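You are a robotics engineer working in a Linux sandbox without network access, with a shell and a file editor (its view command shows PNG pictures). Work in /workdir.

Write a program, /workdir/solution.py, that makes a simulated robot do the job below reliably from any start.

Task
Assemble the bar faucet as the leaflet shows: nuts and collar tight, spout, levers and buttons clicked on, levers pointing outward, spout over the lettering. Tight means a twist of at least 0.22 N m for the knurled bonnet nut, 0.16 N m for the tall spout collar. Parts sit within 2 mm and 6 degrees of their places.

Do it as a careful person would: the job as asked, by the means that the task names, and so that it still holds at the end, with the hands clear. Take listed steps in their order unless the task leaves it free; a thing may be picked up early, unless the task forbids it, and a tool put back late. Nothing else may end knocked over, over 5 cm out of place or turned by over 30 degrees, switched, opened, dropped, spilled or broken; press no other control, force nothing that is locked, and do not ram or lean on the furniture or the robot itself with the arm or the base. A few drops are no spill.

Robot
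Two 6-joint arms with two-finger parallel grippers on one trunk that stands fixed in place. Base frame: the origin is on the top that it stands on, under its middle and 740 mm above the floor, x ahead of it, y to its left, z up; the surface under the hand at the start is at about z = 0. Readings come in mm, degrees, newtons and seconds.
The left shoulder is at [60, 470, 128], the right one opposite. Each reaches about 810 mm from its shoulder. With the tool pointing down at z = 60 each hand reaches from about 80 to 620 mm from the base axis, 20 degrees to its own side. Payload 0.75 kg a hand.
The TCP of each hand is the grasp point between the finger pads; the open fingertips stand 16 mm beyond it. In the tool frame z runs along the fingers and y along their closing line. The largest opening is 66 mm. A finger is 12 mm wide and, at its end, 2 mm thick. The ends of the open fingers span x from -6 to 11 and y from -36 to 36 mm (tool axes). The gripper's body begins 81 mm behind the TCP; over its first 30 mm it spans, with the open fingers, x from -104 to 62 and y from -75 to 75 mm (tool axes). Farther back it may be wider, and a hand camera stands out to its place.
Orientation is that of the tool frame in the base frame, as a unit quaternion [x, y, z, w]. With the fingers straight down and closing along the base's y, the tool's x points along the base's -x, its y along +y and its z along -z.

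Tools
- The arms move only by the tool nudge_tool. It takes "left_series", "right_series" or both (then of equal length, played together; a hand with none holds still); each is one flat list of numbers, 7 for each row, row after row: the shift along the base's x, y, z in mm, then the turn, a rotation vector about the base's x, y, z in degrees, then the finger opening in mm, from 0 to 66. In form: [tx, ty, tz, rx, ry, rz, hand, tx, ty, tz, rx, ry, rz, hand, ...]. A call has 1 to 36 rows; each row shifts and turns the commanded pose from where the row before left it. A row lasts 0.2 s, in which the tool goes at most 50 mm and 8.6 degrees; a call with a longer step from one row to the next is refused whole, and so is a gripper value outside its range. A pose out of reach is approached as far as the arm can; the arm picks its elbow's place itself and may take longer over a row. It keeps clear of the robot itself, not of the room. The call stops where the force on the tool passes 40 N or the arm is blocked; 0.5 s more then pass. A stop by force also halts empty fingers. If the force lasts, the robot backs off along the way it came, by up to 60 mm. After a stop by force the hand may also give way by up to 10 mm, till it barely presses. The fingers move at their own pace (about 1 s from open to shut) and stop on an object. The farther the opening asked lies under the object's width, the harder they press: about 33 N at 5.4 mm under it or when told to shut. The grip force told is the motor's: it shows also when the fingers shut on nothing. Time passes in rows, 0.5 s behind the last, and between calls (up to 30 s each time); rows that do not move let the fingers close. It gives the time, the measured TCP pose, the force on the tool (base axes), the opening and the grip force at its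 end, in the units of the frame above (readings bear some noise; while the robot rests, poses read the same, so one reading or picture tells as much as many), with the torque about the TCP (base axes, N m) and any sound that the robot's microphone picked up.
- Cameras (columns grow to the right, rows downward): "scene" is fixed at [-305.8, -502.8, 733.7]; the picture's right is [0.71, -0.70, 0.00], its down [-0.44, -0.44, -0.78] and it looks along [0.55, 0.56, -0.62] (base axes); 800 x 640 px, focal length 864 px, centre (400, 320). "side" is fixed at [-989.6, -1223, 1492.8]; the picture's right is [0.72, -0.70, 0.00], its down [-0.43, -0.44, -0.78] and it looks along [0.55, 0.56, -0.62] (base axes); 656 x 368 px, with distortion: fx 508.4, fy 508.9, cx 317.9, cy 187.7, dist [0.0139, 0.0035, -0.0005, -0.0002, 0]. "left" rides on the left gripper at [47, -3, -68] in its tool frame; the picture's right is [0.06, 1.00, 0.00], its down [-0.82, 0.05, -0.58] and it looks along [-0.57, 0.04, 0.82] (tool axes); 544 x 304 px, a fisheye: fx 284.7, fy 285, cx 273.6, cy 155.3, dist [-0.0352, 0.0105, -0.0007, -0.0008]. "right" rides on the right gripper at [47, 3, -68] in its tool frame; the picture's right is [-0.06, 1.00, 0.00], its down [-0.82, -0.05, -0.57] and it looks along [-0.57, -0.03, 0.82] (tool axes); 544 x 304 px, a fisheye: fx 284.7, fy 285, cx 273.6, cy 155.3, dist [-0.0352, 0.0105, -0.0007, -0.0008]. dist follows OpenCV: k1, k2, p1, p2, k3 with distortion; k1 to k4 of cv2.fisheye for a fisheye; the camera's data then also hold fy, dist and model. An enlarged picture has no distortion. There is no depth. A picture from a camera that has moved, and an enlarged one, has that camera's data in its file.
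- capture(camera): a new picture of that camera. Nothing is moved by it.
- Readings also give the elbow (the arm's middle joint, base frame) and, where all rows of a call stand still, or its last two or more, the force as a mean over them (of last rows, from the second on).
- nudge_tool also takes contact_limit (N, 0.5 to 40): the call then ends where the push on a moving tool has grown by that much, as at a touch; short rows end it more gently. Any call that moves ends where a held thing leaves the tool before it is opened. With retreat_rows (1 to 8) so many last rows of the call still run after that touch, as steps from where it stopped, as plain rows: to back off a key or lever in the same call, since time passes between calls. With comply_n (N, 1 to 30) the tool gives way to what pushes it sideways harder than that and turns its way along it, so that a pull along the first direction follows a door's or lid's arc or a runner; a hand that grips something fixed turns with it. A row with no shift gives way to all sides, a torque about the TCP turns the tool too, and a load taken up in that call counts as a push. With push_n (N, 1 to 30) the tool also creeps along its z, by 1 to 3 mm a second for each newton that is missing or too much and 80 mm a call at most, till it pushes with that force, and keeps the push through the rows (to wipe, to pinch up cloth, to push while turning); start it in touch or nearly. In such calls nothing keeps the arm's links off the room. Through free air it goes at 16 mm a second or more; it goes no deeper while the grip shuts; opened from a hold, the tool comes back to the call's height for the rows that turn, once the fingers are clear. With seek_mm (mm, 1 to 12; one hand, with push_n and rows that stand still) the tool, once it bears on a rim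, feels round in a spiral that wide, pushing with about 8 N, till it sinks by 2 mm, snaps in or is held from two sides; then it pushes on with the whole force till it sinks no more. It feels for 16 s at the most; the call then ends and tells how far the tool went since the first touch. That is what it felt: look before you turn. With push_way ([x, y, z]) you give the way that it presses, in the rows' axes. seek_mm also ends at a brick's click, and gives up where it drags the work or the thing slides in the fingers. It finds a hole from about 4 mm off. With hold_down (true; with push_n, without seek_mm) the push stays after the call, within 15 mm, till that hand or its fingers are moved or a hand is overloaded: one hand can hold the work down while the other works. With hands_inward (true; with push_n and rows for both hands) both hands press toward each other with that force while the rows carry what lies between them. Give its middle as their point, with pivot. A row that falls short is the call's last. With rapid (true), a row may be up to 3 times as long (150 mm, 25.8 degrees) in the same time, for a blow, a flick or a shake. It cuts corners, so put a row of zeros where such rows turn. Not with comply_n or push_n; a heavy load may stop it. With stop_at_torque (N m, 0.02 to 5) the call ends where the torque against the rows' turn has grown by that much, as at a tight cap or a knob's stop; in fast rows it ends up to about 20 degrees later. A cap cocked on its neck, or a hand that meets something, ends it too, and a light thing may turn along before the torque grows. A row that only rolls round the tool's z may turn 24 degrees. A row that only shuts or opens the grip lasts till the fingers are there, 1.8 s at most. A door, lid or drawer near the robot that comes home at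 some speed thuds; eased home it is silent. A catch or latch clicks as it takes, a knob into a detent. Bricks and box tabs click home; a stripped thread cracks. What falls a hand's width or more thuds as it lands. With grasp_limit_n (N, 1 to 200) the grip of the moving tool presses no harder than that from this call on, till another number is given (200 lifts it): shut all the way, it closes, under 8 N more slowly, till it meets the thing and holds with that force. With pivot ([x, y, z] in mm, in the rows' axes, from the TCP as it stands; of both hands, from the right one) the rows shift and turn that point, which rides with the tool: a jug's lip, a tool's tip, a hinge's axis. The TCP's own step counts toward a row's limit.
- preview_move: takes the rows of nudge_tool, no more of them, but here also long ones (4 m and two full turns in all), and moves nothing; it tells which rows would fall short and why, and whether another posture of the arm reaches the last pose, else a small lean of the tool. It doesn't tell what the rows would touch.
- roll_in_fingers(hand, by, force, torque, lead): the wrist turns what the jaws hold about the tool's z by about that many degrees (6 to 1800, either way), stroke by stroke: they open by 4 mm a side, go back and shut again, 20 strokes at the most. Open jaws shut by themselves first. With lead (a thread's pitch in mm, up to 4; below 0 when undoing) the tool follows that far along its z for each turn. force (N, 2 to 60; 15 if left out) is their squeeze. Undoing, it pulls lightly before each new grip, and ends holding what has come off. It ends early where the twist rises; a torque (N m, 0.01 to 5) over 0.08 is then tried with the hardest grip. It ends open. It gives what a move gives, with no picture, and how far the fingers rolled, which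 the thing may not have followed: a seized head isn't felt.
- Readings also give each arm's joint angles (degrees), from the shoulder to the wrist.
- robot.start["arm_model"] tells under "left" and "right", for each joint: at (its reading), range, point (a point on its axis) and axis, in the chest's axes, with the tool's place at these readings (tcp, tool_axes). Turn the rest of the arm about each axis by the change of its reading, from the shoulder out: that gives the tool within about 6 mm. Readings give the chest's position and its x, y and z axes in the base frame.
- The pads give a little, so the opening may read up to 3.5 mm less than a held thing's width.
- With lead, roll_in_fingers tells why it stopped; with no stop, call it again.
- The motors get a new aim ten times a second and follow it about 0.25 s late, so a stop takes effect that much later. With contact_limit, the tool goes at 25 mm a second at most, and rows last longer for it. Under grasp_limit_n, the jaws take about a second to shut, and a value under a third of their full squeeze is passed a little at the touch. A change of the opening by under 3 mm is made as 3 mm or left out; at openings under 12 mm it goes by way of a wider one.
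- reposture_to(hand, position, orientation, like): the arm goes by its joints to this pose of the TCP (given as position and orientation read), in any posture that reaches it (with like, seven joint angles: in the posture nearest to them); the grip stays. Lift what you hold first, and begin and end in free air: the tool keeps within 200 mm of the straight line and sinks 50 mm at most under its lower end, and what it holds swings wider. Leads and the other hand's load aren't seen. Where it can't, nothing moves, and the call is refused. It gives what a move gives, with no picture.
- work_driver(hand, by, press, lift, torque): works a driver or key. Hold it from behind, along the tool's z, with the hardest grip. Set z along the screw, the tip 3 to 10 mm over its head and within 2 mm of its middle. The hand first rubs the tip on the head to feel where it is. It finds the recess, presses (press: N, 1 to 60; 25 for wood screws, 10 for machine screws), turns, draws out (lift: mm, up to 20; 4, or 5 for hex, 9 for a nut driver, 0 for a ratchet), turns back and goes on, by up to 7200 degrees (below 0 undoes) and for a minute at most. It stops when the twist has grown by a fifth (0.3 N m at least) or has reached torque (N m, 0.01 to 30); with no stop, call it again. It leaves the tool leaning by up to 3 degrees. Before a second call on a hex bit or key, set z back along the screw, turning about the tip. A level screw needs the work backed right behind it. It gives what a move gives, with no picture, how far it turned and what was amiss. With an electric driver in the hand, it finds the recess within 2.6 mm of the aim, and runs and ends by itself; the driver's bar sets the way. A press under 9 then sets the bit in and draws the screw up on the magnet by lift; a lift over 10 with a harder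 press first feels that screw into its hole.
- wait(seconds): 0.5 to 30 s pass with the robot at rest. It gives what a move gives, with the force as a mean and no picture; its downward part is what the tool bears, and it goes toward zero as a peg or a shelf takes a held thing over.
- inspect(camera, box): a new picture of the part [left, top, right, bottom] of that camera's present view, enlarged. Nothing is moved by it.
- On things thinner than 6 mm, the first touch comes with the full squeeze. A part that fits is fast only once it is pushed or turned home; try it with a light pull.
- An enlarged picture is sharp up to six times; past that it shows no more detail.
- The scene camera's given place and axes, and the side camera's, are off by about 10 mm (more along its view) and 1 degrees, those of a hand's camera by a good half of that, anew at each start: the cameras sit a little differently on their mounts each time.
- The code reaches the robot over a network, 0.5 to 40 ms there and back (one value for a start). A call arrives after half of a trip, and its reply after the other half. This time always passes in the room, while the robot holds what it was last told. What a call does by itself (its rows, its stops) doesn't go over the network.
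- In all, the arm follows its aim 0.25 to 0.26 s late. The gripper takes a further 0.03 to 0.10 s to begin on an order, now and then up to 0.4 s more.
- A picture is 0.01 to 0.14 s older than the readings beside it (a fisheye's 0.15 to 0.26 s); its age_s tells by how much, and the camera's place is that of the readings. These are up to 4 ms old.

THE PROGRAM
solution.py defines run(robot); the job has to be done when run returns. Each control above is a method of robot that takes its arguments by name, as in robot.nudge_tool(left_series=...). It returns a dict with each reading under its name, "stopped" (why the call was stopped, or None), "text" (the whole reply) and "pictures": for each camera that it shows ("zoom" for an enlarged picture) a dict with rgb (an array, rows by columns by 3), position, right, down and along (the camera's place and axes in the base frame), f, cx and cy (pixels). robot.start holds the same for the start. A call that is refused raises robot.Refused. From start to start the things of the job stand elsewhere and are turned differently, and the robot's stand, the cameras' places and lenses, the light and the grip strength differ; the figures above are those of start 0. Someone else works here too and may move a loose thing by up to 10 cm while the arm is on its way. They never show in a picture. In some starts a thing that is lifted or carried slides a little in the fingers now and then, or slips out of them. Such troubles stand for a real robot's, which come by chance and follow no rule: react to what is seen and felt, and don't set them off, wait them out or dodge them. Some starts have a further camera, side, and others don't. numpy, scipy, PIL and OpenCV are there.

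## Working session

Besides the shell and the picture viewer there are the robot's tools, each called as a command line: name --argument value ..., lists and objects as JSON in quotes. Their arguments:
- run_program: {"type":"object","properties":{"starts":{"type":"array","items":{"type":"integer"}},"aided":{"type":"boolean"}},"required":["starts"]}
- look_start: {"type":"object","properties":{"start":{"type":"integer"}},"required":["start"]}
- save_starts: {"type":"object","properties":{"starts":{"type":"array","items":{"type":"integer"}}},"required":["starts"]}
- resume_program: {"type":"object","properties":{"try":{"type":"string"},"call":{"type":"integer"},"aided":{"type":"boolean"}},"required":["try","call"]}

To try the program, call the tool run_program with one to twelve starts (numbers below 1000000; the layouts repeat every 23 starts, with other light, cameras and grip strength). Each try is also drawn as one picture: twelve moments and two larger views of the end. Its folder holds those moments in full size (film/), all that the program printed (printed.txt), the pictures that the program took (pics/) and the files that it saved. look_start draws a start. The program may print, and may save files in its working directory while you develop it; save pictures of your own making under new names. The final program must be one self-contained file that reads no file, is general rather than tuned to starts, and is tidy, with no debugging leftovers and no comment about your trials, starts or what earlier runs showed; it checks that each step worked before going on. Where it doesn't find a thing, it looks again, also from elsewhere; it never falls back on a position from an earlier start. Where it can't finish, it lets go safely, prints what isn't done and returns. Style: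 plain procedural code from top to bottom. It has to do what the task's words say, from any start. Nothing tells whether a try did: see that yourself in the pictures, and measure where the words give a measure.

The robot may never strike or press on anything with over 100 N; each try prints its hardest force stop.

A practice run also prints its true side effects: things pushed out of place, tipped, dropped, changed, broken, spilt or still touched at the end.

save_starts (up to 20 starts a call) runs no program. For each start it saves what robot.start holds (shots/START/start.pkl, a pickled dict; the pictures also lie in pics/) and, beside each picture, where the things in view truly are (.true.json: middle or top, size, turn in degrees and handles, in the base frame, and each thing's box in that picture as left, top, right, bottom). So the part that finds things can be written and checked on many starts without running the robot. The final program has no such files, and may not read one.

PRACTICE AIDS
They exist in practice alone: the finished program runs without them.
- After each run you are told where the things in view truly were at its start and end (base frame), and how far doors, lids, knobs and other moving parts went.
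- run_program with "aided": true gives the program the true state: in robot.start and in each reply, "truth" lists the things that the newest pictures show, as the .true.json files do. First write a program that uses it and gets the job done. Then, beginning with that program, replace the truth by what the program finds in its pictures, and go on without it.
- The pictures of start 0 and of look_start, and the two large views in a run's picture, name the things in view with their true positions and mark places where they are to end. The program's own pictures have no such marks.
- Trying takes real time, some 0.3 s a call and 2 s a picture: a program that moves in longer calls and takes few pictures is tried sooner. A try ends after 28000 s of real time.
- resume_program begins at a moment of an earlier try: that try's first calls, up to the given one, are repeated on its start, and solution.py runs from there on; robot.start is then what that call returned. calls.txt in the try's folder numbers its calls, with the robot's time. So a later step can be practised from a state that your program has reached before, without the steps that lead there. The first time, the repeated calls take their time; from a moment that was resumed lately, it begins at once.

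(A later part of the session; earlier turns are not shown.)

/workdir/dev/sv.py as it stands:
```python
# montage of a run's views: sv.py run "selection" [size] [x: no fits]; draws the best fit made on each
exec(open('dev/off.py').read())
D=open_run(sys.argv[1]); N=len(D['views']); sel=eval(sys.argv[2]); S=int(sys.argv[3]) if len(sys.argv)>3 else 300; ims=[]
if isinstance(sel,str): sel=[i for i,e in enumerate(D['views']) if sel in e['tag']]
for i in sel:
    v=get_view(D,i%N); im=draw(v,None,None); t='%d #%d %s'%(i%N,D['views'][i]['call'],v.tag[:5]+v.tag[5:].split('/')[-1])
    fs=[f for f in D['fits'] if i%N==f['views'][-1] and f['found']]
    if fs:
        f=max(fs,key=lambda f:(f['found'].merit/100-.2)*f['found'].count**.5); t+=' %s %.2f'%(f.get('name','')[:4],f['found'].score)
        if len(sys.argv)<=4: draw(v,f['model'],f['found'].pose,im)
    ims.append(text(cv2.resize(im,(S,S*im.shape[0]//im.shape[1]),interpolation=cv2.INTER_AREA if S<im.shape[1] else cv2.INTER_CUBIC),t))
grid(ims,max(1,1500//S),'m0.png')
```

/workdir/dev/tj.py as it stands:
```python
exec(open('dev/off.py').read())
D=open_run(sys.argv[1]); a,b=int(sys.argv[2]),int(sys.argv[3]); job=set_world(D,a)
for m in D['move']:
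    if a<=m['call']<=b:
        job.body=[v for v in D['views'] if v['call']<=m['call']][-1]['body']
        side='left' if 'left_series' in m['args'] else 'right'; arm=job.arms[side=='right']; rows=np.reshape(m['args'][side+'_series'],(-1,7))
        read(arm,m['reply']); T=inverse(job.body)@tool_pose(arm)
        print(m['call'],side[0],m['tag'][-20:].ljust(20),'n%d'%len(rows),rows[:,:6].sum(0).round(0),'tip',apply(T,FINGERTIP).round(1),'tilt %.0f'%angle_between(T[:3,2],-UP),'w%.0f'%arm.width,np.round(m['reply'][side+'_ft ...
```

```bash
cd /workdir; cat src/80_mount.py src/90_run.py
```

```text
# ---------------------------------------------------------------- mounting

THREAD_PITCH = 1.5
THREAD_TURN = 1080
# The twist to be read at the wrist: what the task asks for, the wrist's own friction and a margin.
TIGHT = {"nut": 0.38, "collar": 0.32}
NUT_PINCH = np.array([0.5, 0, 12])


def assembly(job, but=None):
    return joined([BARE_BODY] + [placed(MODELS[spot.kind], spot.seat) for spot in job.steps
                                 if spot.on and spot is not but and spot.kind != "seal"])


def fit_body(job, view, guess, doubts=(spread(2, 1, 0.2, 1), spread(8, 1, 0.2, 3))):
    """The pose in which a picture shows the tap body with all that is on it, or None."""
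    for doubt in doubts:
        found = fit([view], assembly(job), guess, doubt, 3, 0.45)
        if found and found.score > 0.38 and (found.score - 0.2) * found.count ** 0.5 > 2.4 and abs(found.pose[2, 3] - PORT_TOP) < 3:
            return found.pose
    return None


def mask_held(view, part):
    """Blank out what a held part hides; the cover's holes can be seen through."""
    frame, blank = view.tool @ part.in_hand, np.zeros_like(view.mask)
    hides = blank.copy()
    for solid in MODELS[part.kind].rods:
        widened = make_model([np.zeros((0, 6))], [rod(solid.start, solid.end, solid.radius + 2)])
        fill_hull(hides, project(view, surface(widened, frame)))
    if part.kind == "cover":
        for port in (-1, 0, 1):
            rims = [apply(frame, ring(13.6, z, port * PORT_SPACING)[:, :3]) for z in (8, -8)]
            top, bottom = (fill_hull(blank.copy(), project(view, rim)) for rim in rims)
            hides &= ~(top & bottom)
    view.mask |= hides


def sight_body(arm):
    job = arm.job
    for _ in range(2):
        view = look(arm, apply(job.body, (0, 0, -10)), 120)
        if arm.held:
            mask_held(view, arm.held)
        body = fit_body(job, view, job.body)
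        if body is not None:
            job.body = body
            return
    need(False, "the tap body is not where it was")


def sight_through_cover(arm):
    """Correct the body's pose by the little of it that shows around the held cover and through its holes."""
    view = look(arm, apply(arm.job.body, (0, 0, -10)), 120)
    mask_held(view, arm.held)
    found = fit([view], BARE_BODY, arm.job.body, spread(1.5, 0.5, 0.1, 0.5), 3)
    if found and found.score > 0.35 and found.count > 40:
        arm.job.body = found.pose


def regain_body(arm):
    """Look for the tap body from above: where it was, or else wherever its light block shows."""
    job, views = arm.job, []
    make_way_for(arm)
    arm.opening = WIDE_OPEN
    for yaw in RANDOM.uniform(-60, 60) + np.array([0, 90, -90, 180]):
        travel(arm, viewpoint(arm, apply(job.body, (0, 0, -20)), 280, yaw))
        views.append(look(arm))
        guess = job.body
        if len(views) > 2:
            free = floor_at(job, np.insert(CELLS, 2, 0, 2).reshape(-1, 3), body=False).reshape(CELLS.shape[:2]) == 0
            lightness = np.clip(mosaic(views, PORT_TOP + BLOCK_TOP)[..., 1], 0, 0.35) * free
            lightness *= np.linalg.norm(CELLS - job.body[:2, 3], axis=2) < 240
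            guess = raised(best_rectangle(lightness, BLOCK_HALF, 12, range(-60, 61, 2)), PORT_TOP)
        body = fit_body(job, look(arm, apply(guess, (0, 0, -10)), 140), guess, [spread(7, 1, 0.2, 3)])
        if body is not None:
            job.body = body
            return
    need(False, "the tap body was not found")


def held_at(arm):
    """The held part's pose in the tap body's axes."""
    return inverse(arm.job.body) @ tool_pose(arm) @ arm.held.in_hand


def goal_at(arm, spot, height):
    """The tool pose that holds the part over its spot at this height."""
    return arm.job.body @ pose((0, spot.y, height), spot.seat[:3, :3]) @ inverse(arm.held.in_hand)


def foot(part):
    return apply(part.in_hand, (0, 0, -KINDS[part.kind].half))


def aim_at(arm, spot):
    """Choose how the held part is to be turned on its spot."""
    cost, yaw = mounting_way(arm, spot, arm.held, arm.held.in_hand)
    need(cost < np.inf, f"there is no room to mount the {spot.kind} as it is held")
    spot.seat = pose((0, spot.y, spot.release if spot.kind in TIGHT else spot.height), about("z", yaw))


def watch_spout(arm):
    """Look from the other hand, from two sides, how the held spout hangs over the tap body; tells whether it was seen."""
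    job, viewer, views = arm.job, other_arm(arm), []
    place = apply(job.body, (-15, 0, 75))
    for yaw, lean in sorted(((30, 30), (-120, 20)), key=lambda way: abs(way[0] * viewer.outward - heading(viewer))):
        travel(viewer, vantage(viewer, place, 300, yaw * viewer.outward, lean))
        views.append(look(viewer, place, 150))
        body = fit_body(job, views[-1], job.body)
        if body is None:
            return False
        views[-1].pose = job.body @ inverse(body) @ views[-1].pose
    found = fit_held(views, arm.held, tool_pose(arm), 1.5)
    if found is not None:
        arm.held.in_hand = inverse(tool_pose(arm)) @ found
    return found is not None


def sight_load(arm):
    need((watch_spout if arm.held.kind == "spout" else sight_held)(arm), f"the {arm.held.kind} is not seen between the fingers")


def bring_over(arm, spot):
    """Carry the held part to just over its spot, looking at both on the way down."""
    make_way_for(arm)
    travel(arm, goal_at(arm, spot, spot.entry + 22))
    if spot.kind != "cover":
        sight_body(arm)
    sight_load(arm)
    lower(arm, goal_at(arm, spot, spot.entry + 9), foot(arm.held), 2.5)
    sight_load(arm)
    if spot.kind == "cover":
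        sight_through_cover(arm)
    lower(arm, goal_at(arm, spot, spot.entry + 3), foot(arm.held), 0.8)


def sink(arm, spot, step=7):
    """Go down in short steps till the part is where it is let go or is held up; tells whether it has gone on."""
    release, now, stalls = release_height(spot, arm.held.in_hand), held_at(arm)[2, 3], 0
    while now > release + 1 and stalls < 2:
        aim = max(release, now - step)
        inch(arm, goal_at(arm, spot, aim), foot(arm.held))
        before, now = now, held_at(arm)[2, 3]
        stalls = stalls + 1 if before - now < 0.25 * (before - aim) else 0
    centred = np.hypot(*miss(arm, goal_at(arm, spot, now), foot(arm.held))[:2]) < 1
    return now < min(spot.release + 4, spot.entry - 1) or now < release + 1 and centred


def put_on(arm, spot):
    """Lower the held part onto its spot and let go; where it catches, lift it and aim anew."""
    job = arm.job
    job.clicked, spot.turned, spot.presses = False, 0, 0
    aim_at(arm, spot)
    if spot.kind == "cover":
        travel(arm, pose(job.body[:3, 0] * -65) @ goal_at(arm, spot, spot.entry + 45))
        sight_body(arm)
    for _ in range(3):
        bring_over(arm, spot)
        if sink(arm, spot):
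            return leave_on(arm, spot)
        rise(arm, spot.entry + 22 - held_at(arm)[2, 3])
        sight_load(arm)
        aim_at(arm, spot)
    need(False, f"the {spot.kind} does not go on")


def leave_on(arm, spot):
    """Let go of a part on its spot; the spout is pushed home first."""
    if spot.kind == "spout":
        press_home(arm)
    spot.on = True
    let_go(arm)


def take_again(job, spot, seen):
    """Grip a part where it is seen on its spot; gives the arm."""
    part, spot.on, spot.retaken = make_part(spot.kind, job.body @ seen, spot.colour), False, spot.retaken + 1
    options = [(grip, arm) for arm in job.arms for grip in grips(arm, part, part.pose, PORT_TOP + spot.rim)
               if grip.slant <= KINDS[spot.kind].slant]
    spot.on = True
    need(options, f"there is no room to grip the {spot.kind}")
    grip, arm = min(options, key=lambda option: option[0].cost)
    make_way_for(arm)
    take_hold(arm, part, grip)
    part.home = None
    return arm


def put_on_anew(arm, spot):
    spot.on = False
    lift(arm)
    put_on(arm, spot)


def turn_straight(arm, spot):
    """Turn a held lever or spout the right way on its spot."""
    arm.held.fitted = True
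    move(arm, goal_at(arm, spot, held_at(arm)[2, 3]), 5)
    inch(arm, goal_at(arm, spot, held_at(arm)[2, 3]), foot(arm.held))
    leave_on(arm, spot)


def stand_over(job, spot, tip, height, opening):
    """Bring a point of the nearer hand, fingers down, to this height on a spot's axis; gives the arm."""
    arm = nearest_arm(job, apply(job.body, (0, spot.y, 0)))
    make_way_for(arm)
    tree, hand = obstacles(job, port=spot.y), hand_balls(opening)

    def goal(yaw, over):
        return pose(apply(job.body, (0, spot.y, height + over)), about("z", yaw) @ DOWN) @ pose(-tip)

    yaw = min(range(-180, 180, 15), key=lambda yaw: ease(arm, tree, goal(yaw, 0), hand, UP * 45) + 0.02 * abs(yaw - heading(arm)))
    arm.opening = opening
    travel(arm, goal(yaw, 45))
    sight_body(arm)
    lower(arm, goal(yaw, 0), tip, 1.5)
    return arm


def wound(arm):
    """How far the wrist has rolled clockwise, in degrees."""
    return arm.joints[5] / DEGREE * np.sign(arm.axes[5] @ arm.home[:3, 2])


def wrist_torque(arm):
    """The torque with which the wrist turns its load clockwise."""
    return -arm.torques[5] * np.sign(arm.axes[5] @ arm.home[:3, 2])


def regrip(arm, spot):
    """Wind the wrist back with the fingers open and take hold of the nut or the collar."""
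    spec = KINDS[spot.kind]
    roll(arm, -160 - wound(arm), 22)
    sight_body(arm)
    for _ in range(4):
        goal = pose(apply(arm.job.body @ spot.seat, (0, 0, spec.hold)), about("z", heading(arm)) @ DOWN) @ pose(-NUT_PINCH)
        error = miss(arm, goal, NUT_PINCH)
        if np.hypot(*error[:2]) < 1 and abs(error[2]) < 3 and angle_between(tool_pose(arm)[:3, 2], -UP) < 1.2:
            break
        inch(arm, goal, NUT_PINCH)
    set_fingers(arm, 0, grasp_limit_n=200)
    need(abs(arm.width - spec.width + 1) < 3, f"the fingers missed the {spot.kind}")


def stroke(arm, spot):
    """Turn the nut or the collar as far as the wrist goes, slowly near its seat; tells whether it came tight."""
    start, stopped, target, tight = wound(arm), False, TIGHT[spot.kind], False
    if spot.turned < THREAD_TURN - 70:
        stopped = roll(arm, min(165 - start, THREAD_TURN - 60 - spot.turned), 12, stop_at_torque=0.2)["stopped"]
    if not stopped and wound(arm) < 130:
        stopped = roll(arm, 135 - wound(arm), 3, stop_at_torque=0.1)["stopped"]
    if stopped:
        bear_down(arm, 10)
        count = 0
        while count < 2 and wound(arm) < 166 and wrist_torque(arm) < target + 0.2:
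            roll(arm, 1.2, 8)
            count = count + 1 if wrist_torque(arm) > target else 0
        tight = wrist_torque(arm) > target
        roll(arm, -1, 8)
    spot.turned += wound(arm) - start
    spot.seat[2, 3] = spot.height + THREAD_PITCH * max(THREAD_TURN - spot.turned, 0) / 360
    return tight


def screw_down(job, spot):
    """Turn a nut or the collar down its thread, stroke by stroke, and then tight; the hand leans on it to keep the body still."""
    spec = KINDS[spot.kind]
    arm = stand_over(job, spot, NUT_PINCH, spot.seat[2, 3] + spec.hold, spec.width + 13)
    for _ in range(7):
        regrip(arm, spot)
        bear_down(arm, 10)
        tight = stroke(arm, spot)
        bear_down(arm, 0)
        set_fingers(arm, spec.width + 13)
        if tight:
            break
    rise(arm, 60)
    need(tight, f"the {spot.kind} does not come tight")
    spot.tight, spot.seat[2, 3] = True, spot.height
    return arm


def press_home(arm):
    """Push down ever harder till the part is heard to snap in."""
    for force in (10, 15, 20, 24, 27, 27):
        if arm.job.clicked or bear_down(arm, force)["stopped"]:
            break
    bear_down(arm, 0)


def click_on(job, spot):
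    """Press a lever or a button home with the shut fingertips; on a lever they bear in its hollow."""
    need(spot.presses < 3, f"the {spot.kind} does not click")
    arm = stand_over(job, spot, FINGERTIP, spot.height + (12 if spot.kind == "lever" else 7), 0)
    press_home(arm)
    spot.presses += 1
    rise(arm, 60)
    set_fingers(arm, WIDE_OPEN)
    return arm


def push_in(job, spot):
    """Push a seal that may be caught in the mouth of its bore down with the fingertips, set a little apart."""
    arm = stand_over(job, spot, FINGERTIP, -2, 8)
    spot.presses += 1
    rise(arm, 60)
    set_fingers(arm, WIDE_OPEN)
    return arm


def check_seal(arm, spot):
    """A seal shows black in its bore, and the rim of its hole shows that it lies at the bottom; else it may be at the mouth."""
    job, seat = arm.job, arm.job.body @ spot.seat
    view = look(arm, apply(job.body, (0, spot.y, -8)), 25)
    eye = apply(inverse(seat), view.pose[:3, 3])
    away = np.degrees(np.arctan2(-eye[1], -eye[0]))
    if tint_shares(view, apply(seat, ring(5.5, 5.3, arc=(away - 90, away + 90))[:, :3]))["black"] < 0.5:
        return None
    guesses = [raised(seat, height) for height in (0, 3)]
    holes = [refine([view], make_model([ring(3, 5.3, count=20)]), guess, guess, spread(0.4, 1.5, 0.5, 0.1)) for guess in guesses]
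    return spot.seat if spot.presses > 1 or any(hole and hole.merit > 28 for hole in holes) else pose((0, spot.y, 0))


def check_part(arm, spot):
    """The pose, in the body's axes, in which a part shows on its spot or askew over it; or None."""
    job, spec = arm.job, KINDS[spot.kind]
    seat = job.body @ spot.seat
    others = placed(assembly(job, but=spot), inverse(spot.seat)).rods
    model = make_model([MODELS[spot.kind].edges], MODELS[spot.kind].rods + [rod(r.start, r.end, r.radius, False) for r in others])
    view = look(arm, apply(seat, spec.middle), spec.reach + 25)
    found = fit([view], model, seat, spread(0.7, 2, 1, 4), 4, 0.5)
    if spot.kind == "button":
        cocked = fit([view], model, raised(seat, 2), spread(1, 1.5, 20, 4), 14, 0.6)
        if cocked and (not found or cocked.score > found.score + 0.11):
            found = cocked
    if not (found and found.score > 0.38):
        found = fit([view], model, raised(seat, (spot.entry - spot.height) / 2), spread(4, 12, 8, 15), 16, 0.55)
        if not found or evidence(view, model, found.pose) < 1.7:
            return None
    seen = inverse(job.body) @ found.pose
    return seen if seen[2, 3] > spot.height - 2.8 else None


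def seated(spot, seen):
    """Whether a part is seen to sit on its spot; a cocked button that the fingers cannot set straight is left to the press."""
    if seen is None:
        return False
    shift, tilt = seen[:3, 3] - spot.seat[:3, 3], 5 if spot.kind != "button" else 12 if spot.retaken < 2 else 45
    return np.hypot(*shift[:2]) < 2.5 and abs(shift[2]) < 4 and angle_between(seen[:3, 2], UP) < tilt


def askew(spot, seen, by):
    """Whether a lever or the spout is seen on its spot, but turned from its way by more than so many degrees."""
    return spot.kind in ("lever", "spout") and seated(spot, seen) and angle_between(seen[:3, 0], spot.seat[:3, 0]) > by


def check(job, spot, arm):
    """Look at the part on a spot from where the given hand is, and from new sides unless it looks right; gives its pose or None."""
    place, yaw, seen = apply(job.body @ spot.seat, KINDS[spot.kind].middle), RANDOM.uniform(-30, 30), None
    for side in (None, -50, 50)[arm is None or spot.kind in ("cover", "spout"):]:
        if side is not None:
            arm = arm or nearest_arm(job, place)
            make_way_for(arm)
            arm.opening = WIDE_OPEN
            travel(arm, viewpoint(arm, place, 140 + KINDS[spot.kind].reach, yaw + side))
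        sight_body(arm)
        shown = check_seal(arm, spot) if spot.kind == "seal" else check_part(arm, spot)
        seen = seen if shown is None else shown
        if seated(spot, seen):
            break
    return seen

# ---------------------------------------------------------------- the job

ATTEMPTS = 12


def set_up(job):
    """Calibrate both arms on the tap body, and survey the table."""
    seen = []
    for arm in job.arms:
        make_way_for(arm)
        seen.append(calibrate(arm))
    agreed = np.mean(seen, 0)
    job.body = body_at(*agreed)
    for arm, body in zip(job.arms, seen):
        rebase(arm, body, agreed)
    survey(job)


def turn_over(job, spot, seen):
    """Take off a button that will not click; from now on it counts as being upside down."""
    arm = take_again(job, spot, seen)
    spot.on = False
    lift(arm)
    arm.held.in_hand = arm.held.in_hand @ UPSIDE_DOWN
    need(False, "the button does not click that way up")


def carry_out(job, spot):
    """Put a part on its spot, set it straight and make it fast, looking at it after each of these."""
    arm = next((arm for arm in job.arms if arm.held), None)
    if not spot.on:
        arm = arm or fetch(job, spot)
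        put_on(arm, spot)
    for _ in range(6):
        seen = check(job, spot, arm)
        fast = spot.tight if spot.kind in TIGHT else job.clicked
        if fast and spot.kind == "lever":
            return need(not askew(spot, seen, 6), "the lever has clicked on askew")
        if fast and not askew(spot, seen, 3.5) or seated(spot, seen) and spot.kind in ("cover", "seal", "cartridge"):
            return
        if seen is None:
            spot.on, job.lost_at = False, apply(job.body, spot.seat[:3, 3])
            need(False, f"the {spot.kind} is not on its spot")
        if spot.kind == "seal":
            arm = push_in(job, spot)
        elif not seated(spot, seen):
            arm = take_again(job, spot, seen)
            put_on_anew(arm, spot)
        elif askew(spot, seen, 3) or spot.kind == "spout":
            arm = take_again(job, spot, seen)
            turn_straight(arm, spot)
        elif spot.kind == "button" and spot.presses > 1:
            turn_over(job, spot, seen)
        else:
            arm = screw_down(job, spot) if spot.kind in TIGHT else click_on(job, spot)
    need(False, f"the {spot.kind} does not come home")


def free_hand(arm):
    """Take a hand up and out of the work; only a loose part comes along."""
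    if arm.held and arm.held.fitted:
        arm.held = None
    if tool_pose(arm)[2, 3] > 200:
        return
    if arm.held:
        rise(arm, 60)
    else:
        if arm.opening < arm.width - 3:
            set_fingers(arm, arm.width + 13)
        draw_back(arm, 55)


def put_away(arm):
    """Set down what a hand holds: where it was picked up, or else on the bare table."""
    part, place = arm.held, arm.held.home
    make_way_for(arm)
    sight_held(arm)
    cost = np.inf if place is None else ways_down(arm, obstacles(arm.job), place, [0], part, part.in_hand, 30)[0][0]
    if place is None or part.kind != "spout" and cost == np.inf:
        place = free_place(arm, part, part.in_hand, arm)
    need(place is not None or part.home is not None, f"there is no room to set down the {part.kind}")
    set_down(arm, part.home if place is None else place)


def recover(job, spot):
    """After a mishap: free the hands, find the tap body again and set down what is held, but for the spout."""
    if job.dropped_at is not None and spot.seat is not None:
        spot.on |= np.hypot(*(job.dropped_at - apply(job.body, spot.seat[:3, 3]))[:2]) < 20
    job.dropped_at = None
    for arm in job.arms:
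        free_hand(arm)
    regain_body(min(job.arms, key=lambda arm: (arm.held is not None, np.linalg.norm(tool_pose(arm)[:3, 3] - job.body[:3, 3]))))
    for arm in job.arms:
        if arm.held and arm.held.kind != "spout":
            put_away(arm)


def finish(job):
    """Leave both hands empty, open and clear of the work."""
    for arm in job.arms:
        free_hand(arm)
        if arm.held:
            put_away(arm)
        park(arm)
        set_fingers(arm, WIDE_OPEN)


def succeeds(tries, action, *arguments):
    """Try an action up to so many times; tells whether it went through."""
    for _ in range(tries):
        try:
            action(*arguments)
            return True
        except Exception as trouble:
            print(f"Trouble: {trouble}")
    return False


def assemble(job):
    """Take the leaflet's steps in their order, as far as they succeed."""
    for spot in job.steps:
        for _ in range(ATTEMPTS):
            spot.done = succeeds(1, carry_out, job, spot)
            if spot.done:
                break
            succeeds(3, recover, job, spot)
        if not spot.done:
            return


def run(robot):
    job = Record(robot=robot, steps=leaflet_steps(), body=body_at(290, 0, 0), wall=NEAREST_WALL, loose=[], slabs=[], fixtures=[],
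                 tried_grips=[], lost_at=None, dropped_at=None, clicked=False, surveys=0)
    job.arms = [make_arm(job, side) for side in ("left", "right")]
    if succeeds(2, set_up, job):
        assemble(job)
    succeeds(3, finish, job)
    undone = [spot.name for spot in job.steps if not spot.done]
    print("Not done: " + ", ".join(undone) + "." if undone else "The faucet is assembled.")
```

```bash
cd /workdir; ./lg 048_start342 880 1010 190
```

```text
#881 v309 -> identify at [429.2 -236.8] (blue button [430.1 -236.6 12.6] tilt 0 yaw -0 m2.6) cpu 1.1
#888 v316 -> examine (blue button [430.1 -236.6 12.6] tilt 0 yaw -0 m2.6) cpu 7.2
#888 v316 -> plan_for plan right cost 14 slant 0 place False cpu 2.4
#888 v316 take_hold right (blue button [430.1 -236.6 12.6] tilt 0 yaw -0 m2.6) grip [2.9 1.6 15.5] sl0 open 36
#890 v317 fit button 0.72 n36 moved [-0.1 -0. -0.2 -0.3 0.2 0. ]
#894 v318 fit button 0.70 n36 moved [-0.4 -0. -0.6 -0.1 0.2 0. ]
#897 v318 -> take_hold w 14.8 tq [0.3 -2.5 -1.2 0.1 0.3 0. ]
#899 v319 fit button 0.79 n20 moved [0.5 0.3 0.5 0.8 -0.3 0. ]
#899 v319 -> sight_held True [2.4 -0. 13.8] z [0.1 -0.1 -10. ]
#901 v320 fit asm 0.65 n424 moved [-0.3 -1. -0.2 0.2 0. -0. ]
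#901 v320 -> sight_body [316.2 7.8 71.7] tilt 0 yaw 1
#902 v321 fit button 0.67 n20 moved [0.3 0.7 -1.8 -1. 0.6 -0. ]
#902 v321 -> sight_held True [1.6 0. 15.6] z [-0. -0.1 -10. ]
#905 v322 fit button 0.65 n20 moved [0. 0. -0.1 -0.1 0. -0. ]
#905 v322 -> sight_held True [1.5 0. 15.7] z [-0.1 -0.1 -10. ]
#909 v322 -> bring_over [-0.4 -51.3 49.3] tilt 0 yaw 30
#911 v322 -> sink True [0.5 -51.1 46.2] tilt 0 yaw 30 w 14.8 tq [-0.2 3.2 -1.1 0.1 0.3 -0. ]
#913 v322 check <button -1> right
#914 v323 fit asm 0.60 n583 moved [0.1 -0.2 -0. 0. 0. 0. ]
#914 v323 -> sight_body [316.2 7.6 71.6] tilt 0 yaw 1
#915 v324 fit asm 0.38 n24 moved [0.1 -0.4 -1.5 -0. -0.2 -0. ]
#915 v324 fit asm 0.61 n26 moved [-0.2 -1.2 0.1 -42.7 8.3 -0.5]
#915 v324 -> check_part [-0.2 -52. 46.1] tilt 43 yaw 20
#917 v325 fit asm 0.57 n503 moved [-0.2 0. 0.1 -0. 0.1 0. ]
#917 v325 -> sight_body [316. 7.6 71.8] tilt 0 yaw 1
#918 v326 fit asm 0.35 n24 moved [-0.9 0.9 -2.9 -0.3 -0.2 0. ]
#918 v326 fit asm 0.72 n24 moved [-0.2 -1.8 0.6 -44.5 8. 0.1]
#918 v326 -> check_part [-0.2 -52.6 46.6] tilt 45 yaw 20
#920 v327 fit asm 0.57 n790 moved [0.1 -0.1 -0.5 0.1 -0.1 -0. ]
#920 v327 -> sight_body [316.1 7.5 71.2] tilt 0 yaw 1
#921 v328 fit asm 0.31 n24 moved [0.1 -0.5 -0.9 0. -0.3 -0. ]
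#921 v328 fit asm 0.54 n26 moved [0. -1.3 0.1 -43. 8. -0.1]
#921 v328 -> check_part [-0. -52.1 46.1] tilt 44 yaw 21
#921 v328 take_again <button -1> [-0. -52.1 46.1] tilt 44 yaw 21
#922 v328 take_hold left (blue button [317.4 -44.9 117. ] tilt 44 yaw 22 m4.0) grip [-3.4 -3.7 17.3] sl0 open 36
#924 v329 fit button 0.76 n31 moved [0.4 0.8 1.2 -1.3 0.1 0.6]
#928 v330 fit button 0.70 n35 moved [-0.3 0.7 -1.3 -0.3 0.1 -0.1]
#931 v330 TROUBLE the fingers missed the button @ carry_out/take_again/take_hold/lose
#931 v330 recover <button -1>
#931 v330 free_hand left
#933 v330 free_hand right
#933 v330 regain_body left
#936 v332 fit asm 0.56 n834 moved [0.7 1.3 0.6 -0.2 -0.1 -0. ]
#936 v332 carry_out <button -1>
#936 v332 check <button -1> None
#939 v333 fit asm 0.57 n582 moved [-0.9 -1. 0. 0.1 0.2 0.1]
#939 v333 -> sight_body [316. 7.7 71.9] tilt 0 yaw 1
#940 v334 fit asm 0.32 n24 moved [-0. 0.5 -0.3 -0.2 -0.1 0. ]
#940 v334 fit asm 0.69 n24 moved [-0.2 -1.8 0.6 -44.3 8.1 -0.4]
#940 v334 -> check_part [-0.2 -52.6 46.7] tilt 45 yaw 20
#942 v335 fit asm 0.57 n799 moved [0.5 -0.5 -0.2 0.1 -0. -0.1]
#942 v335 -> sight_body [316.5 7.3 71.7] tilt 0 yaw 1
#943 v336 fit asm 0.37 n24 moved [0.1 -0.3 -1.2 0. -0.1 -0. ]
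#943 v336 fit asm 0.58 n26 moved [-0.1 -1.2 0.2 -42.4 9.2 -0. ]
#943 v336 -> check_part [-0.1 -52. 46.2] tilt 43 yaw 21
#943 v336 take_again <button -1> [-0.1 -52. 46.2] tilt 43 yaw 21
#944 v336 take_hold left (blue button [317.7 -45. 117.6] tilt 43 yaw 22 m4.0) grip [1.1 1.1 17.3] sl0 open 36
#946 v337 fit button 0.68 n35 moved [0.7 1.1 0.2 -1. -0.1 1.2]
#950 v338 fit button 0.77 n35 moved [-0.1 0.2 -0.1 -0.3 -0. 0.2]
#954 v338 TROUBLE the fingers missed the button @ carry_out/take_again/take_hold/lose
#954 v338 recover <button -1>
#954 v338 free_hand left
#956 v338 free_hand right
#956 v338 regain_body left
#959 v340 fit asm 0.57 n834 moved [0.2 1.3 0.6 -0.1 -0.1 0.1]
#959 v340 carry_out <button -1>
#959 v340 check <button -1> None
#962 v341 fit asm 0.58 n473 moved [-0.5 -1. -0.7 -0.1 0.2 -0.1]
#962 v341 -> sight_body [316.2 7.5 71.6] tilt 0 yaw 1
#963 v342 fit asm 0.31 n24 moved [-0.4 0.2 0.3 -0.2 -0.4 -0. ]
#963 v342 fit asm 0.62 n24 moved [2.5 2. 0. 13.8 -31. -0.1]
#963 v342 -> check_part [2.6 -48.8 46. ] tilt 34 yaw 32
#965 v343 fit asm 0.58 n754 moved [0.4 -0.1 -0. 0.2 -0.1 0.1]
#965 v343 -> sight_body [316.6 7.5 71.5] tilt 0 yaw 1
#966 v344 fit asm 0.28 n24 moved [0.2 -0.6 -0.5 0.1 0.4 0. ]
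#966 v344 fit asm 0.53 n26 moved [0.1 -1.3 -0.2 -42.5 9.4 -0.2]
#966 v344 -> check_part [0. -52.1 45.8] tilt 43 yaw 21
#966 v344 click_on <button -1>
#966 v344 stand_over <button -1> [3.5 0. 15. ] 51 0
#968 v345 fit asm 0.62 n558 moved [-0.1 -0. 0.3 -0. 0. -0. ]
#968 v345 -> sight_body [316.5 7.4 71.8] tilt 0 yaw 1
#985 v345 -> press_home False tip [0.8 -48.3 59.6]
#987 v345 check <button -1> right
#988 v346 fit asm 0.58 n804 moved [0.1 -0.3 -0.4 -0. -0. -0. ]
#988 v346 -> sight_body [316.6 7.1 71.4] tilt 0 yaw 1
#989 v347 fit asm 0.39 n24 moved [-0.3 -0.6 0.8 0. -0.3 -0. ]
#989 v347 fit asm 0.61 n24 moved [-0.3 -1. 0.4 -26.5 7.4 0.3]
#989 v347 -> check_part [-0.3 -51.8 46.4] tilt 28 yaw 27
#989 v347 click_on <button -1>
#989 v347 stand_over <button -1> [3.5 0. 15. ] 51 0
#991 v348 fit asm 0.62 n548 moved [-0. 0.2 0.3 0. 0.1 0. ]
#991 v348 -> sight_body [316.6 7.3 71.7] tilt 0 yaw 1
#1003 v348 !! heard: snap
#1004 v348 -> press_home True tip [-1. -48.8 52.5]
#1006 v348 check <button -1> right
#1007 v349 fit asm 0.58 n802 moved [-0.1 -0.1 -0.2 -0. -0.1 -0. ]
#1007 v349 -> sight_body [316.5 7.3 71.5] tilt 0 yaw 1
#1008 v350 fit asm 0.73 n24 moved [0.1 -0.1 -0. 0. 0.1 0. ]
#1008 v350 fit asm 0.73 n24 moved [-0.2 -0.5 -0.9 -1.1 1.6 0. ]
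#1008 v350 -> check_part [0.1 -50.9 44. ] tilt 0 yaw 30
#1008 v350 carry_out <spout 0>
#1008 v350 -> plan_for plan right cost 63 slant 48 place False
#1008 v350 examine right ( spout [416.6 -324.6 52.5] tilt 4 yaw -3 minf)
#1010 v351 fit spout 0.56 n168 moved [0.5 3.3 -1.6 -1. 0.9 2.5]
```

```bash
cd /workdir; ./lg 048_start349 250 370 190; ./lg 048_start346 795 830 190
```

```text
#252 v140 fit seal 0.67 n51 moved [-0. -0. 0.1 -0.3 0.3 -0.1]
#252 v140 -> sight_held True [0.4 0.1 14.1] z [2.5 -0.2 -9.7]
#254 v140 -> bring_over [0.3 0.7 8.2] tilt 0 yaw 105
#255 v140 -> sink True [0.4 0.1 1.4] tilt 0 yaw 105 w 16.8 tq [-0.4 -3.6 -2.4 -0.2 0.4 -0. ]
#257 v140 check <seal 0> left
#258 v141 fit asm 0.67 n402 moved [0.3 0.4 -0.2 -0. -0. 0.1]
#258 v141 -> sight_body [323.5 14.1 71.5] tilt 0 yaw -2
#259 v142 -> check_seal [0. 0. -21.] tilt 0 yaw 105
#259 v142 carry_out <seal -1>
#259 v142 -> plan_for plan left cost -1 slant 30 place [185. 15. 4.5] tilt 0 yaw -120 cpu 2.5
#259 v142 examine left ( seal [171. 435.2 4.3] tilt 1 yaw 0 m2.1)
#261 v143 -> identify at [171. 435.2] ( seal [169.5 431.6 6.5] tilt 1 yaw 0 m2.7)
#266 v146 fit seal 0.60 n76 moved [0.6 -0. -1.8 -0.3 0.8 0. ]
#266 v146 -> examine ( seal [169.6 431.9 4.2] tilt 2 yaw -0 m2.7) cpu 2.5
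#266 v146 -> plan_for plan left cost -1 slant 30 place [185. 15. 4.5] tilt 0 yaw -120
#266 v146 take_hold left ( seal [169.6 431.9 4.2] tilt 2 yaw -0 m2.7) grip [8.9 -0. 12.2] sl30 open 38
#269 v147 fit seal 0.72 n60 moved [0.5 -0.7 1.3 0.1 -0.2 -0. ]
#270 v147 !! left hand out of reach, approached as far as the arm can: row 1 (row 1: the arm would meet the robot's body; short by 10.0 mm and 3.0 degrees)
#271 v147 !! left hand out of reach, approached as far as the arm can: row 1 (row 1: the arm would meet the robot's body; short by 8.0 mm and 2.0 degrees)
#272 v147 !! left hand out of reach, approached as far as the arm can: row 1 (row 1: the arm would meet the robot's body; short by 8.0 mm and 2.0 degrees)
#273 v147 !! left hand out of reach, approached as far as the arm can: row 1 (row 1: the arm would meet the robot's body; short by 8.0 mm and 2.0 degrees)
#274 v147 !! left hand out of reach, approached as far as the arm can: row 1 (row 1: the arm would meet the robot's body; short by 8.0 mm and 2.0 degrees)
#275 v147 !! left hand out of reach, approached as far as the arm can: row 1 (row 1: the arm would meet the robot's body; short by 8.0 mm and 2.0 degrees)
#276 v147 !! left hand out of reach, approached as far as the arm can: row 1 (row 1: the arm would meet the robot's body; short by 9.0 mm and 2.0 degrees)
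#277 v147 !! left hand out of reach, approached as far as the arm can: row 1 (row 1: the arm would meet the robot's body; short by 8.0 mm and 2.0 degrees)
#278 v147 !! left hand out of reach, approached as far as the arm can: row 1 (row 1: the arm would meet the robot's body; short by 8.0 mm and 2.0 degrees)
#279 v147 !! left hand out of reach, approached as far as the arm can: row 1 (row 1: the arm would meet the robot's body; short by 7.0 mm and 2.0 degrees)
#280 v148 fit seal 0.72 n60 moved [-0.3 0.2 0.3 0.3 -0.3 -0. ]
#281 v148 !! left hand out of reach, approached as far as the arm can: row 1 (row 1: the arm would meet the robot's body; short by 8.0 mm and 2.0 degrees)
#282 v148 !! left hand out of reach, approached as far as the arm can: row 1 (row 1: the arm would meet the robot's body; short by 8.0 mm and 2.0 degrees)
#283 v148 !! left hand out of reach, approached as far as the arm can: row 1 (row 1: the arm would meet the robot's body; short by 9.0 mm and 2.0 degrees)
#284 v148 !! left hand out of reach, approached as far as the arm can: row 1 (row 1: the arm would meet the robot's body; short by 8.0 mm and 2.0 degrees)
#285 v148 !! left hand out of reach, approached as far as the arm can: row 1 (row 1: the arm would meet the robot's body; short by 8.0 mm and 2.0 degrees)
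#286 v148 !! left hand out of reach, approached as far as the arm can: row 1 (row 1: the arm would meet the robot's body; short by 8.0 mm and 2.0 degrees)
#287 v148 !! left hand out of reach, approached as far as the arm can: row 1 (row 1: the arm would meet the robot's body; short by 7.0 mm and 2.0 degrees)
#288 v148 !! left hand out of reach, approached as far as the arm can: row 1 (row 1: the arm would meet the robot's body; short by 8.0 mm and 2.0 degrees)
#289 v148 !! left hand out of reach, approached as far as the arm can: row 1 (row 1: the arm would meet the robot's body; short by 9.0 mm and 2.0 degrees)
#290 v148 !! left hand out of reach, approached as far as the arm can: row 1 (row 1: the arm would meet the robot's body; short by 8.0 mm and 2.0 degrees)
#290 v148 TROUBLE the fingers cannot get at the seal @ carry_out/fetch/take_hold
#290 v148 recover <seal -1>
#290 v148 free_hand left
#291 v148 free_hand right
#291 v148 regain_body right
#295 v150 fit asm 0.66 n555 moved [-0.3 -0.6 0.4 0. -0.2 0.1]
#295 v150 carry_out <seal -1>
#295 v150 -> plan_for plan left cost 83 slant 15 place False cpu 2.6
#295 v150 examine left ( seal [169.9 431.4 5.6] tilt 1 yaw -0 m2.7)
#298 v151 -> identify at [169.9 431.4] ( seal [169.4 431.5 5.9] tilt 1 yaw -0 m2.6)
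#303 v154 fit seal 0.62 n74 moved [0.8 -0.1 -0.1 -0.5 0.3 0. ]
#303 v154 -> examine ( seal [170. 431.7 5.3] tilt 1 yaw -0 m2.6) cpu 2.6
#303 v154 -> plan_for plan left cost 86 slant 15 place False
#303 v154 take_hold left ( seal [170. 431.7 5.3] tilt 1 yaw -0 m2.6) grip [5.5 -3.1 14. ] sl15 open 38
#306 v155 fit seal 0.65 n69 moved [-0.6 -0.7 0.7 -0.3 -0.4 0. ]
#307 v155 !! left hand out of reach, approached as far as the arm can: row 1 (row 1: the arm would meet the robot's body; short by 7.0 mm and 1.0 degrees)
#308 v155 !! left hand out of reach, approached as far as the arm can: row 1 (row 1: the arm would meet the robot's body; short by 8.0 mm and 2.0 degrees)
#309 v155 !! left hand out of reach, approached as far as the arm can: row 1 (row 1: the arm would meet the robot's body; short by 8.0 mm and 2.0 degrees)
#310 v155 !! left hand out of reach, approached as far as the arm can: row 1 (row 1: the arm would meet the robot's body; short by 8.0 mm and 2.0 degrees)
#311 v155 !! left hand out of reach, approached as far as the arm can: row 1 (row 1: the arm would meet the robot's body; short by 8.0 mm and 2.0 degrees)
#312 v155 !! left hand out of reach, approached as far as the arm can: row 1 (row 1: the arm would meet the robot's body; short by 8.0 mm and 2.0 degrees)
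#313 v155 !! left hand out of reach, approached as far as the arm can: row 1 (row 1: the arm would meet the robot's body; short by 8.0 mm and 2.0 degrees)
#314 v155 !! left hand out of reach, approached as far as the arm can: row 1 (row 1: the arm would meet the robot's body; short by 8.0 mm and 2.0 degrees)
#315 v155 !! left hand out of reach, approached as far as the arm can: row 1 (row 1: the arm would meet the robot's body; short by 8.0 mm and 2.0 degrees)
#316 v155 !! left hand out of reach, approached as far as the arm can: row 1 (row 1: the arm would meet the robot's body; short by 8.0 mm and 2.0 degrees)
#317 v156 fit seal 0.59 n69 moved [0.2 0.2 0.2 0.4 -0. -0. ]
#318 v156 !! left hand out of reach, approached as far as the arm can: row 1 (row 1: the arm would meet the robot's body; short by 8.0 mm and 2.0 degrees)
#319 v156 !! left hand out of reach, approached as far as the arm can: row 1 (row 1: the arm would meet the robot's body; short by 8.0 mm and 2.0 degrees)
#320 v156 !! left hand out of reach, approached as far as the arm can: row 1 (row 1: the arm would meet the robot's body; short by 8.0 mm and 2.0 degrees)
#321 v156 !! left hand out of reach, approached as far as the arm can: row 1 (row 1: the arm would meet the robot's body; short by 7.0 mm and 2.0 degrees)
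#322 v156 !! left hand out of reach, approached as far as the arm can: row 1 (row 1: the arm would meet the robot's body; short by 7.0 mm and 2.0 degrees)
#323 v156 !! left hand out of reach, approached as far as the arm can: row 1 (row 1: the arm would meet the robot's body; short by 8.0 mm and 2.0 degrees)
#324 v156 !! left hand out of reach, approached as far as the arm can: row 1 (row 1: the arm would meet the robot's body; short by 8.0 mm and 2.0 degrees)
#325 v156 !! left hand out of reach, approached as far as the arm can: row 1 (row 1: the arm would meet the robot's body; short by 7.0 mm and 1.0 degrees)
#326 v156 !! left hand out of reach, approached as far as the arm can: row 1 (row 1: the arm would meet the robot's body; short by 6.0 mm and 1.0 degrees)
#327 v156 !! left hand out of reach, approached as far as the arm can: row 1 (row 1: the arm would meet the robot's body; short by 7.0 mm and 1.0 degrees)
#327 v156 TROUBLE the fingers cannot get at the seal @ carry_out/fetch/take_hold
#327 v156 recover <seal -1>
#327 v156 free_hand left
#328 v156 free_hand right
#328 v156 regain_body right
#332 v158 fit asm 0.67 n550 moved [-0.3 -0.1 0. -0. -0.1 0. ]
#332 v158 carry_out <seal -1>
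#332 v158 -> plan_for plan left cost -1 slant 30 place [185. 15. 4.5] tilt 0 yaw -120 cpu 2.7
#332 v158 examine left ( seal [169.5 431.2 6.3] tilt 0 yaw -0 m2.6)
#335 v159 -> identify at [169.5 431.2] ( seal [169.2 431.8 5.6] tilt 1 yaw 0 m3.0)
#340 v162 fit seal 0.64 n74 moved [0.9 -0.3 0.2 -0.2 0. 0. ]
#340 v162 -> examine ( seal [169.9 431.7 5.4] tilt 1 yaw 0 m3.0) cpu 2.7
#340 v162 -> plan_for plan left cost -1 slant 30 place [185. 15. 4.5] tilt 0 yaw -120
#340 v162 take_hold left ( seal [169.9 431.7 5.4] tilt 1 yaw 0 m3.0) grip [8.9 0. 12. ] sl30 open 38
#343 v163 fit seal 0.76 n65 moved [-0. -0.5 0.2 0.3 -1. -0. ]
#344 v163 !! left hand out of reach, approached as far as the arm can: row 1 (row 1: the arm would meet the robot's body; short by 5.0 mm and 1.0 degrees)
#345 v163 !! left hand out of reach, approached as far as the arm can: row 2 (row 2: the arm would meet the robot's body; short by 4.0 mm and 0.0 degrees)
#346 v163 !! left hand out of reach, approached as far as the arm can: row 1 (row 1: the arm would meet the robot's body; short by 4.0 mm and 0.0 degrees)
#347 v163 !! left hand out of reach, approached as far as the arm can: row 1 (row 1: the arm would meet the robot's body; short by 4.0 mm and 0.0 degrees)
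#348 v163 !! left hand out of reach, approached as far as the arm can: row 1 (row 1: the arm would meet the robot's body; short by 4.0 mm and 0.0 degrees)
#349 v163 !! left hand out of reach, approached as far as the arm can: row 1 (row 1: the arm would meet the robot's body; short by 4.0 mm and 0.0 degrees)
#353 v164 fit seal 0.76 n64 moved [0.3 -0.2 -0.4 -0.1 -0.5 -0. ]
#356 v164 -> take_hold w 16.8 tq [-0.2 -1.1 1.8 0. -0. -0. ]
#358 v165 fit seal 0.69 n48 moved [0.1 0.1 -0.3 -0.2 -0.3 -0.2]
#358 v165 -> sight_held True [2.1 0.1 14.9] z [5.1 0. -8.6]
#358 v165 set_down left [185. 15. 4.5] tilt 0 yaw -120
#360 v166 fit seal 0.76 n48 moved [-0.1 -0. -0.1 -0. 0.2 -0.1]
#360 v166 -> sight_held True [2. 0.1 15. ] z [5.1 0.1 -8.6]
#366 v166 -> plan_for plan right cost 14 slant 0 place False cpu 3.3
#366 v166 examine right ( seal [185.2 15.6 4.5] tilt 0 yaw -120 m3.0)
#369 v167 -> identify at [185.2 15.6] ( seal [186.6 18.2 5. ] tilt 0 yaw -120 m2.5)
#370 v168 -> examine ( seal [186.6 18.2 5. ] tilt 0 yaw -120 m2.5) cpu 1.2
#370 v168 -> plan_for plan right cost 14 slant 0 place False cpu 2.3
#370 v168 take_hold right ( seal [186.6 18.2 5. ] tilt 0 yaw -120 m2.5) grip [-3.2 -0.9 15.3] sl0 open 38
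#797 v296 -> sink True [-0.7 -51.1 30.8] tilt 0 yaw -90 w 27.1 tq [1. -3.3 -1.8 -0.1 0.5 0. ]
#799 v296 check <lever -1> right
#800 v297 fit asm 0.53 n699 moved [-0. -0.2 -0. -0.2 0. 0. ]
#800 v297 -> sight_body [326.9 -0.1 72.4] tilt 0 yaw 2
#801 v298 fit asm 0.50 n114 moved [-0. -0.2 1.8 0.3 -0.4 0.2]
#801 v298 -> check_part [-0. -51. 30.8] tilt 0 yaw -90
#801 v298 click_on <lever -1>
#801 v298 stand_over <lever -1> [3.5 0. 15. ] 41 0
#803 v299 fit asm 0.54 n478 moved [-0.3 -0.1 -0.3 -0. 0.2 0.1]
#803 v299 -> sight_body [326.6 -0.2 72.1] tilt 0 yaw 2
#811 v299 !! heard: snap | stopped in row 4 (right hand): the force on the tool passed its limit at 40 N (the readings are from after the stop)
#812 v299 -> press_home True tip [-0.9 -50.2 38.6]
#814 v299 check <lever -1> right
#815 v300 fit asm 0.51 n705 moved [-0.1 -0.3 0.1 0.1 -0.1 -0.1]
#815 v300 -> sight_body [326.5 -0.6 72.2] tilt 0 yaw 2
#816 v301 fit asm 0.54 n118 moved [-0.2 -0.1 1. -0.4 0. 0.1]
#816 v301 -> check_part [-0.2 -50.9 30. ] tilt 0 yaw -90
#816 v301 carry_out <button 1>
#816 v301 -> plan_for plan right cost -1 slant 0 place [200. 0. 4.7] tilt 0 yaw 30 cpu 4.6
#816 v301 examine right (red button [431.2 -161.7 14.2] tilt 0 yaw -0 m2.0)
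#818 v302 -> identify at [431.2 -161.7] (red button [430.6 -162.1 14.5] tilt 0 yaw -0 m2.3) cpu 1.6
#821 v305 -> examine (red button [430.6 -162.1 14.5] tilt 0 yaw -0 m2.3) cpu 5.4
#821 v305 -> plan_for plan right cost -1 slant 0 place [200. 0. 4.7] tilt 0 yaw 30 cpu 3.0
#821 v305 take_hold right (red button [430.6 -162.1 14.5] tilt 0 yaw -0 m2.3) grip [2.3 2.3 15.5] sl0 open 36
#823 v306 fit button 0.66 n35 moved [0. -0.1 0.5 -0.2 0.3 0. ]
#827 v307 fit button 0.67 n35 moved [0.3 0.1 0.3 0.1 -0.2 -0. ]
#830 v307 -> take_hold w 14.5 tq [-0. -2.3 0.1 -0. -0.4 0. ]
```

```bash
cd /workdir; python dev/sv.py 048_start342 "[321,323,325,329,346,349]" 420 x; python dev/tj.py 048_start342 905 914; python dev/tj.py 048_start342 928 932
```

```text
906 r ring_over/bring_over n2 [ 0. -0. -5.  0.  0. -0.] tip [ -0.8 -52.4  53.7] tilt 1 w15 [13. 22.  3.] el 64  
907 r ring_over/bring_over n2 [-0. -0. -1.  0.  0. -0.] tip [ -1.3 -52.3  53.8] tilt 1 w15 [12. 19.  3.] el 64  
908 r ring_over/bring_over n2 [ 0. -0. -2.  0. -0.  0.] tip [ -1.  -52.5  53.8] tilt 1 w15 [ 9. 15.  2.] el 64  
909 r ring_over/bring_over n2 [-2.  1. -2. -0. -0.  0.] tip [ -1.4 -53.   50. ] tilt 1 w15 [12. 19.  4.] el 65  
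910 r butt-1:put_on/sink   n2 [ 0.  1. -4.  0. -0. -0.] tip [ -1.2 -52.5  47.3] tilt 1 w15 [13. 18.  3.] el 65  
911 r butt-1:put_on/sink   n2 [ 0.  0. -1. -0. -0. -0.] tip [ -0.5 -52.8  46.9] tilt 1 w15 [12. 18.  3.] el 65  
912 r tt-1:put_on/leave_on n2 [0. 0. 0. 0. 0. 0.] tip [ -0.7 -52.9  44.3] tilt 1 w28 [13. 20.  3.] el 66  
913 r tt-1:put_on/leave_on n9 [ 0.  0. 44. -2.  1.  1.] tip [ -1.  -52.9 105.3] tilt 1 w28 [-12. -19.  -9.] el 54  
929 l take_again/take_hold n3 [-1.  1. -7. -0. -0. -0.] tip [  0.6 -49.2  51.5] tilt 45 w36 [ 5. -4.  7.] el 87  
930 l take_again/take_hold n2 [ 2.  0. -3. -0.  0.  0.] tip [  0.4 -50.2  49.8] tilt 46 w36 [ 3. -4.  7.] el 87  
931 l take_again/take_hold n2 [0. 0. 0. 0. 0. 0.] tip [  0.4 -49.9  47.5] tilt 46 w26 [ 3. -0.  6.] el 87  
932 l -1:recover/free_hand n2 [0. 0. 0. 0. 0. 0.] tip [  1.  -49.8  46.4] tilt 46 w39 [ 4. -6.  5.] el 87  
```

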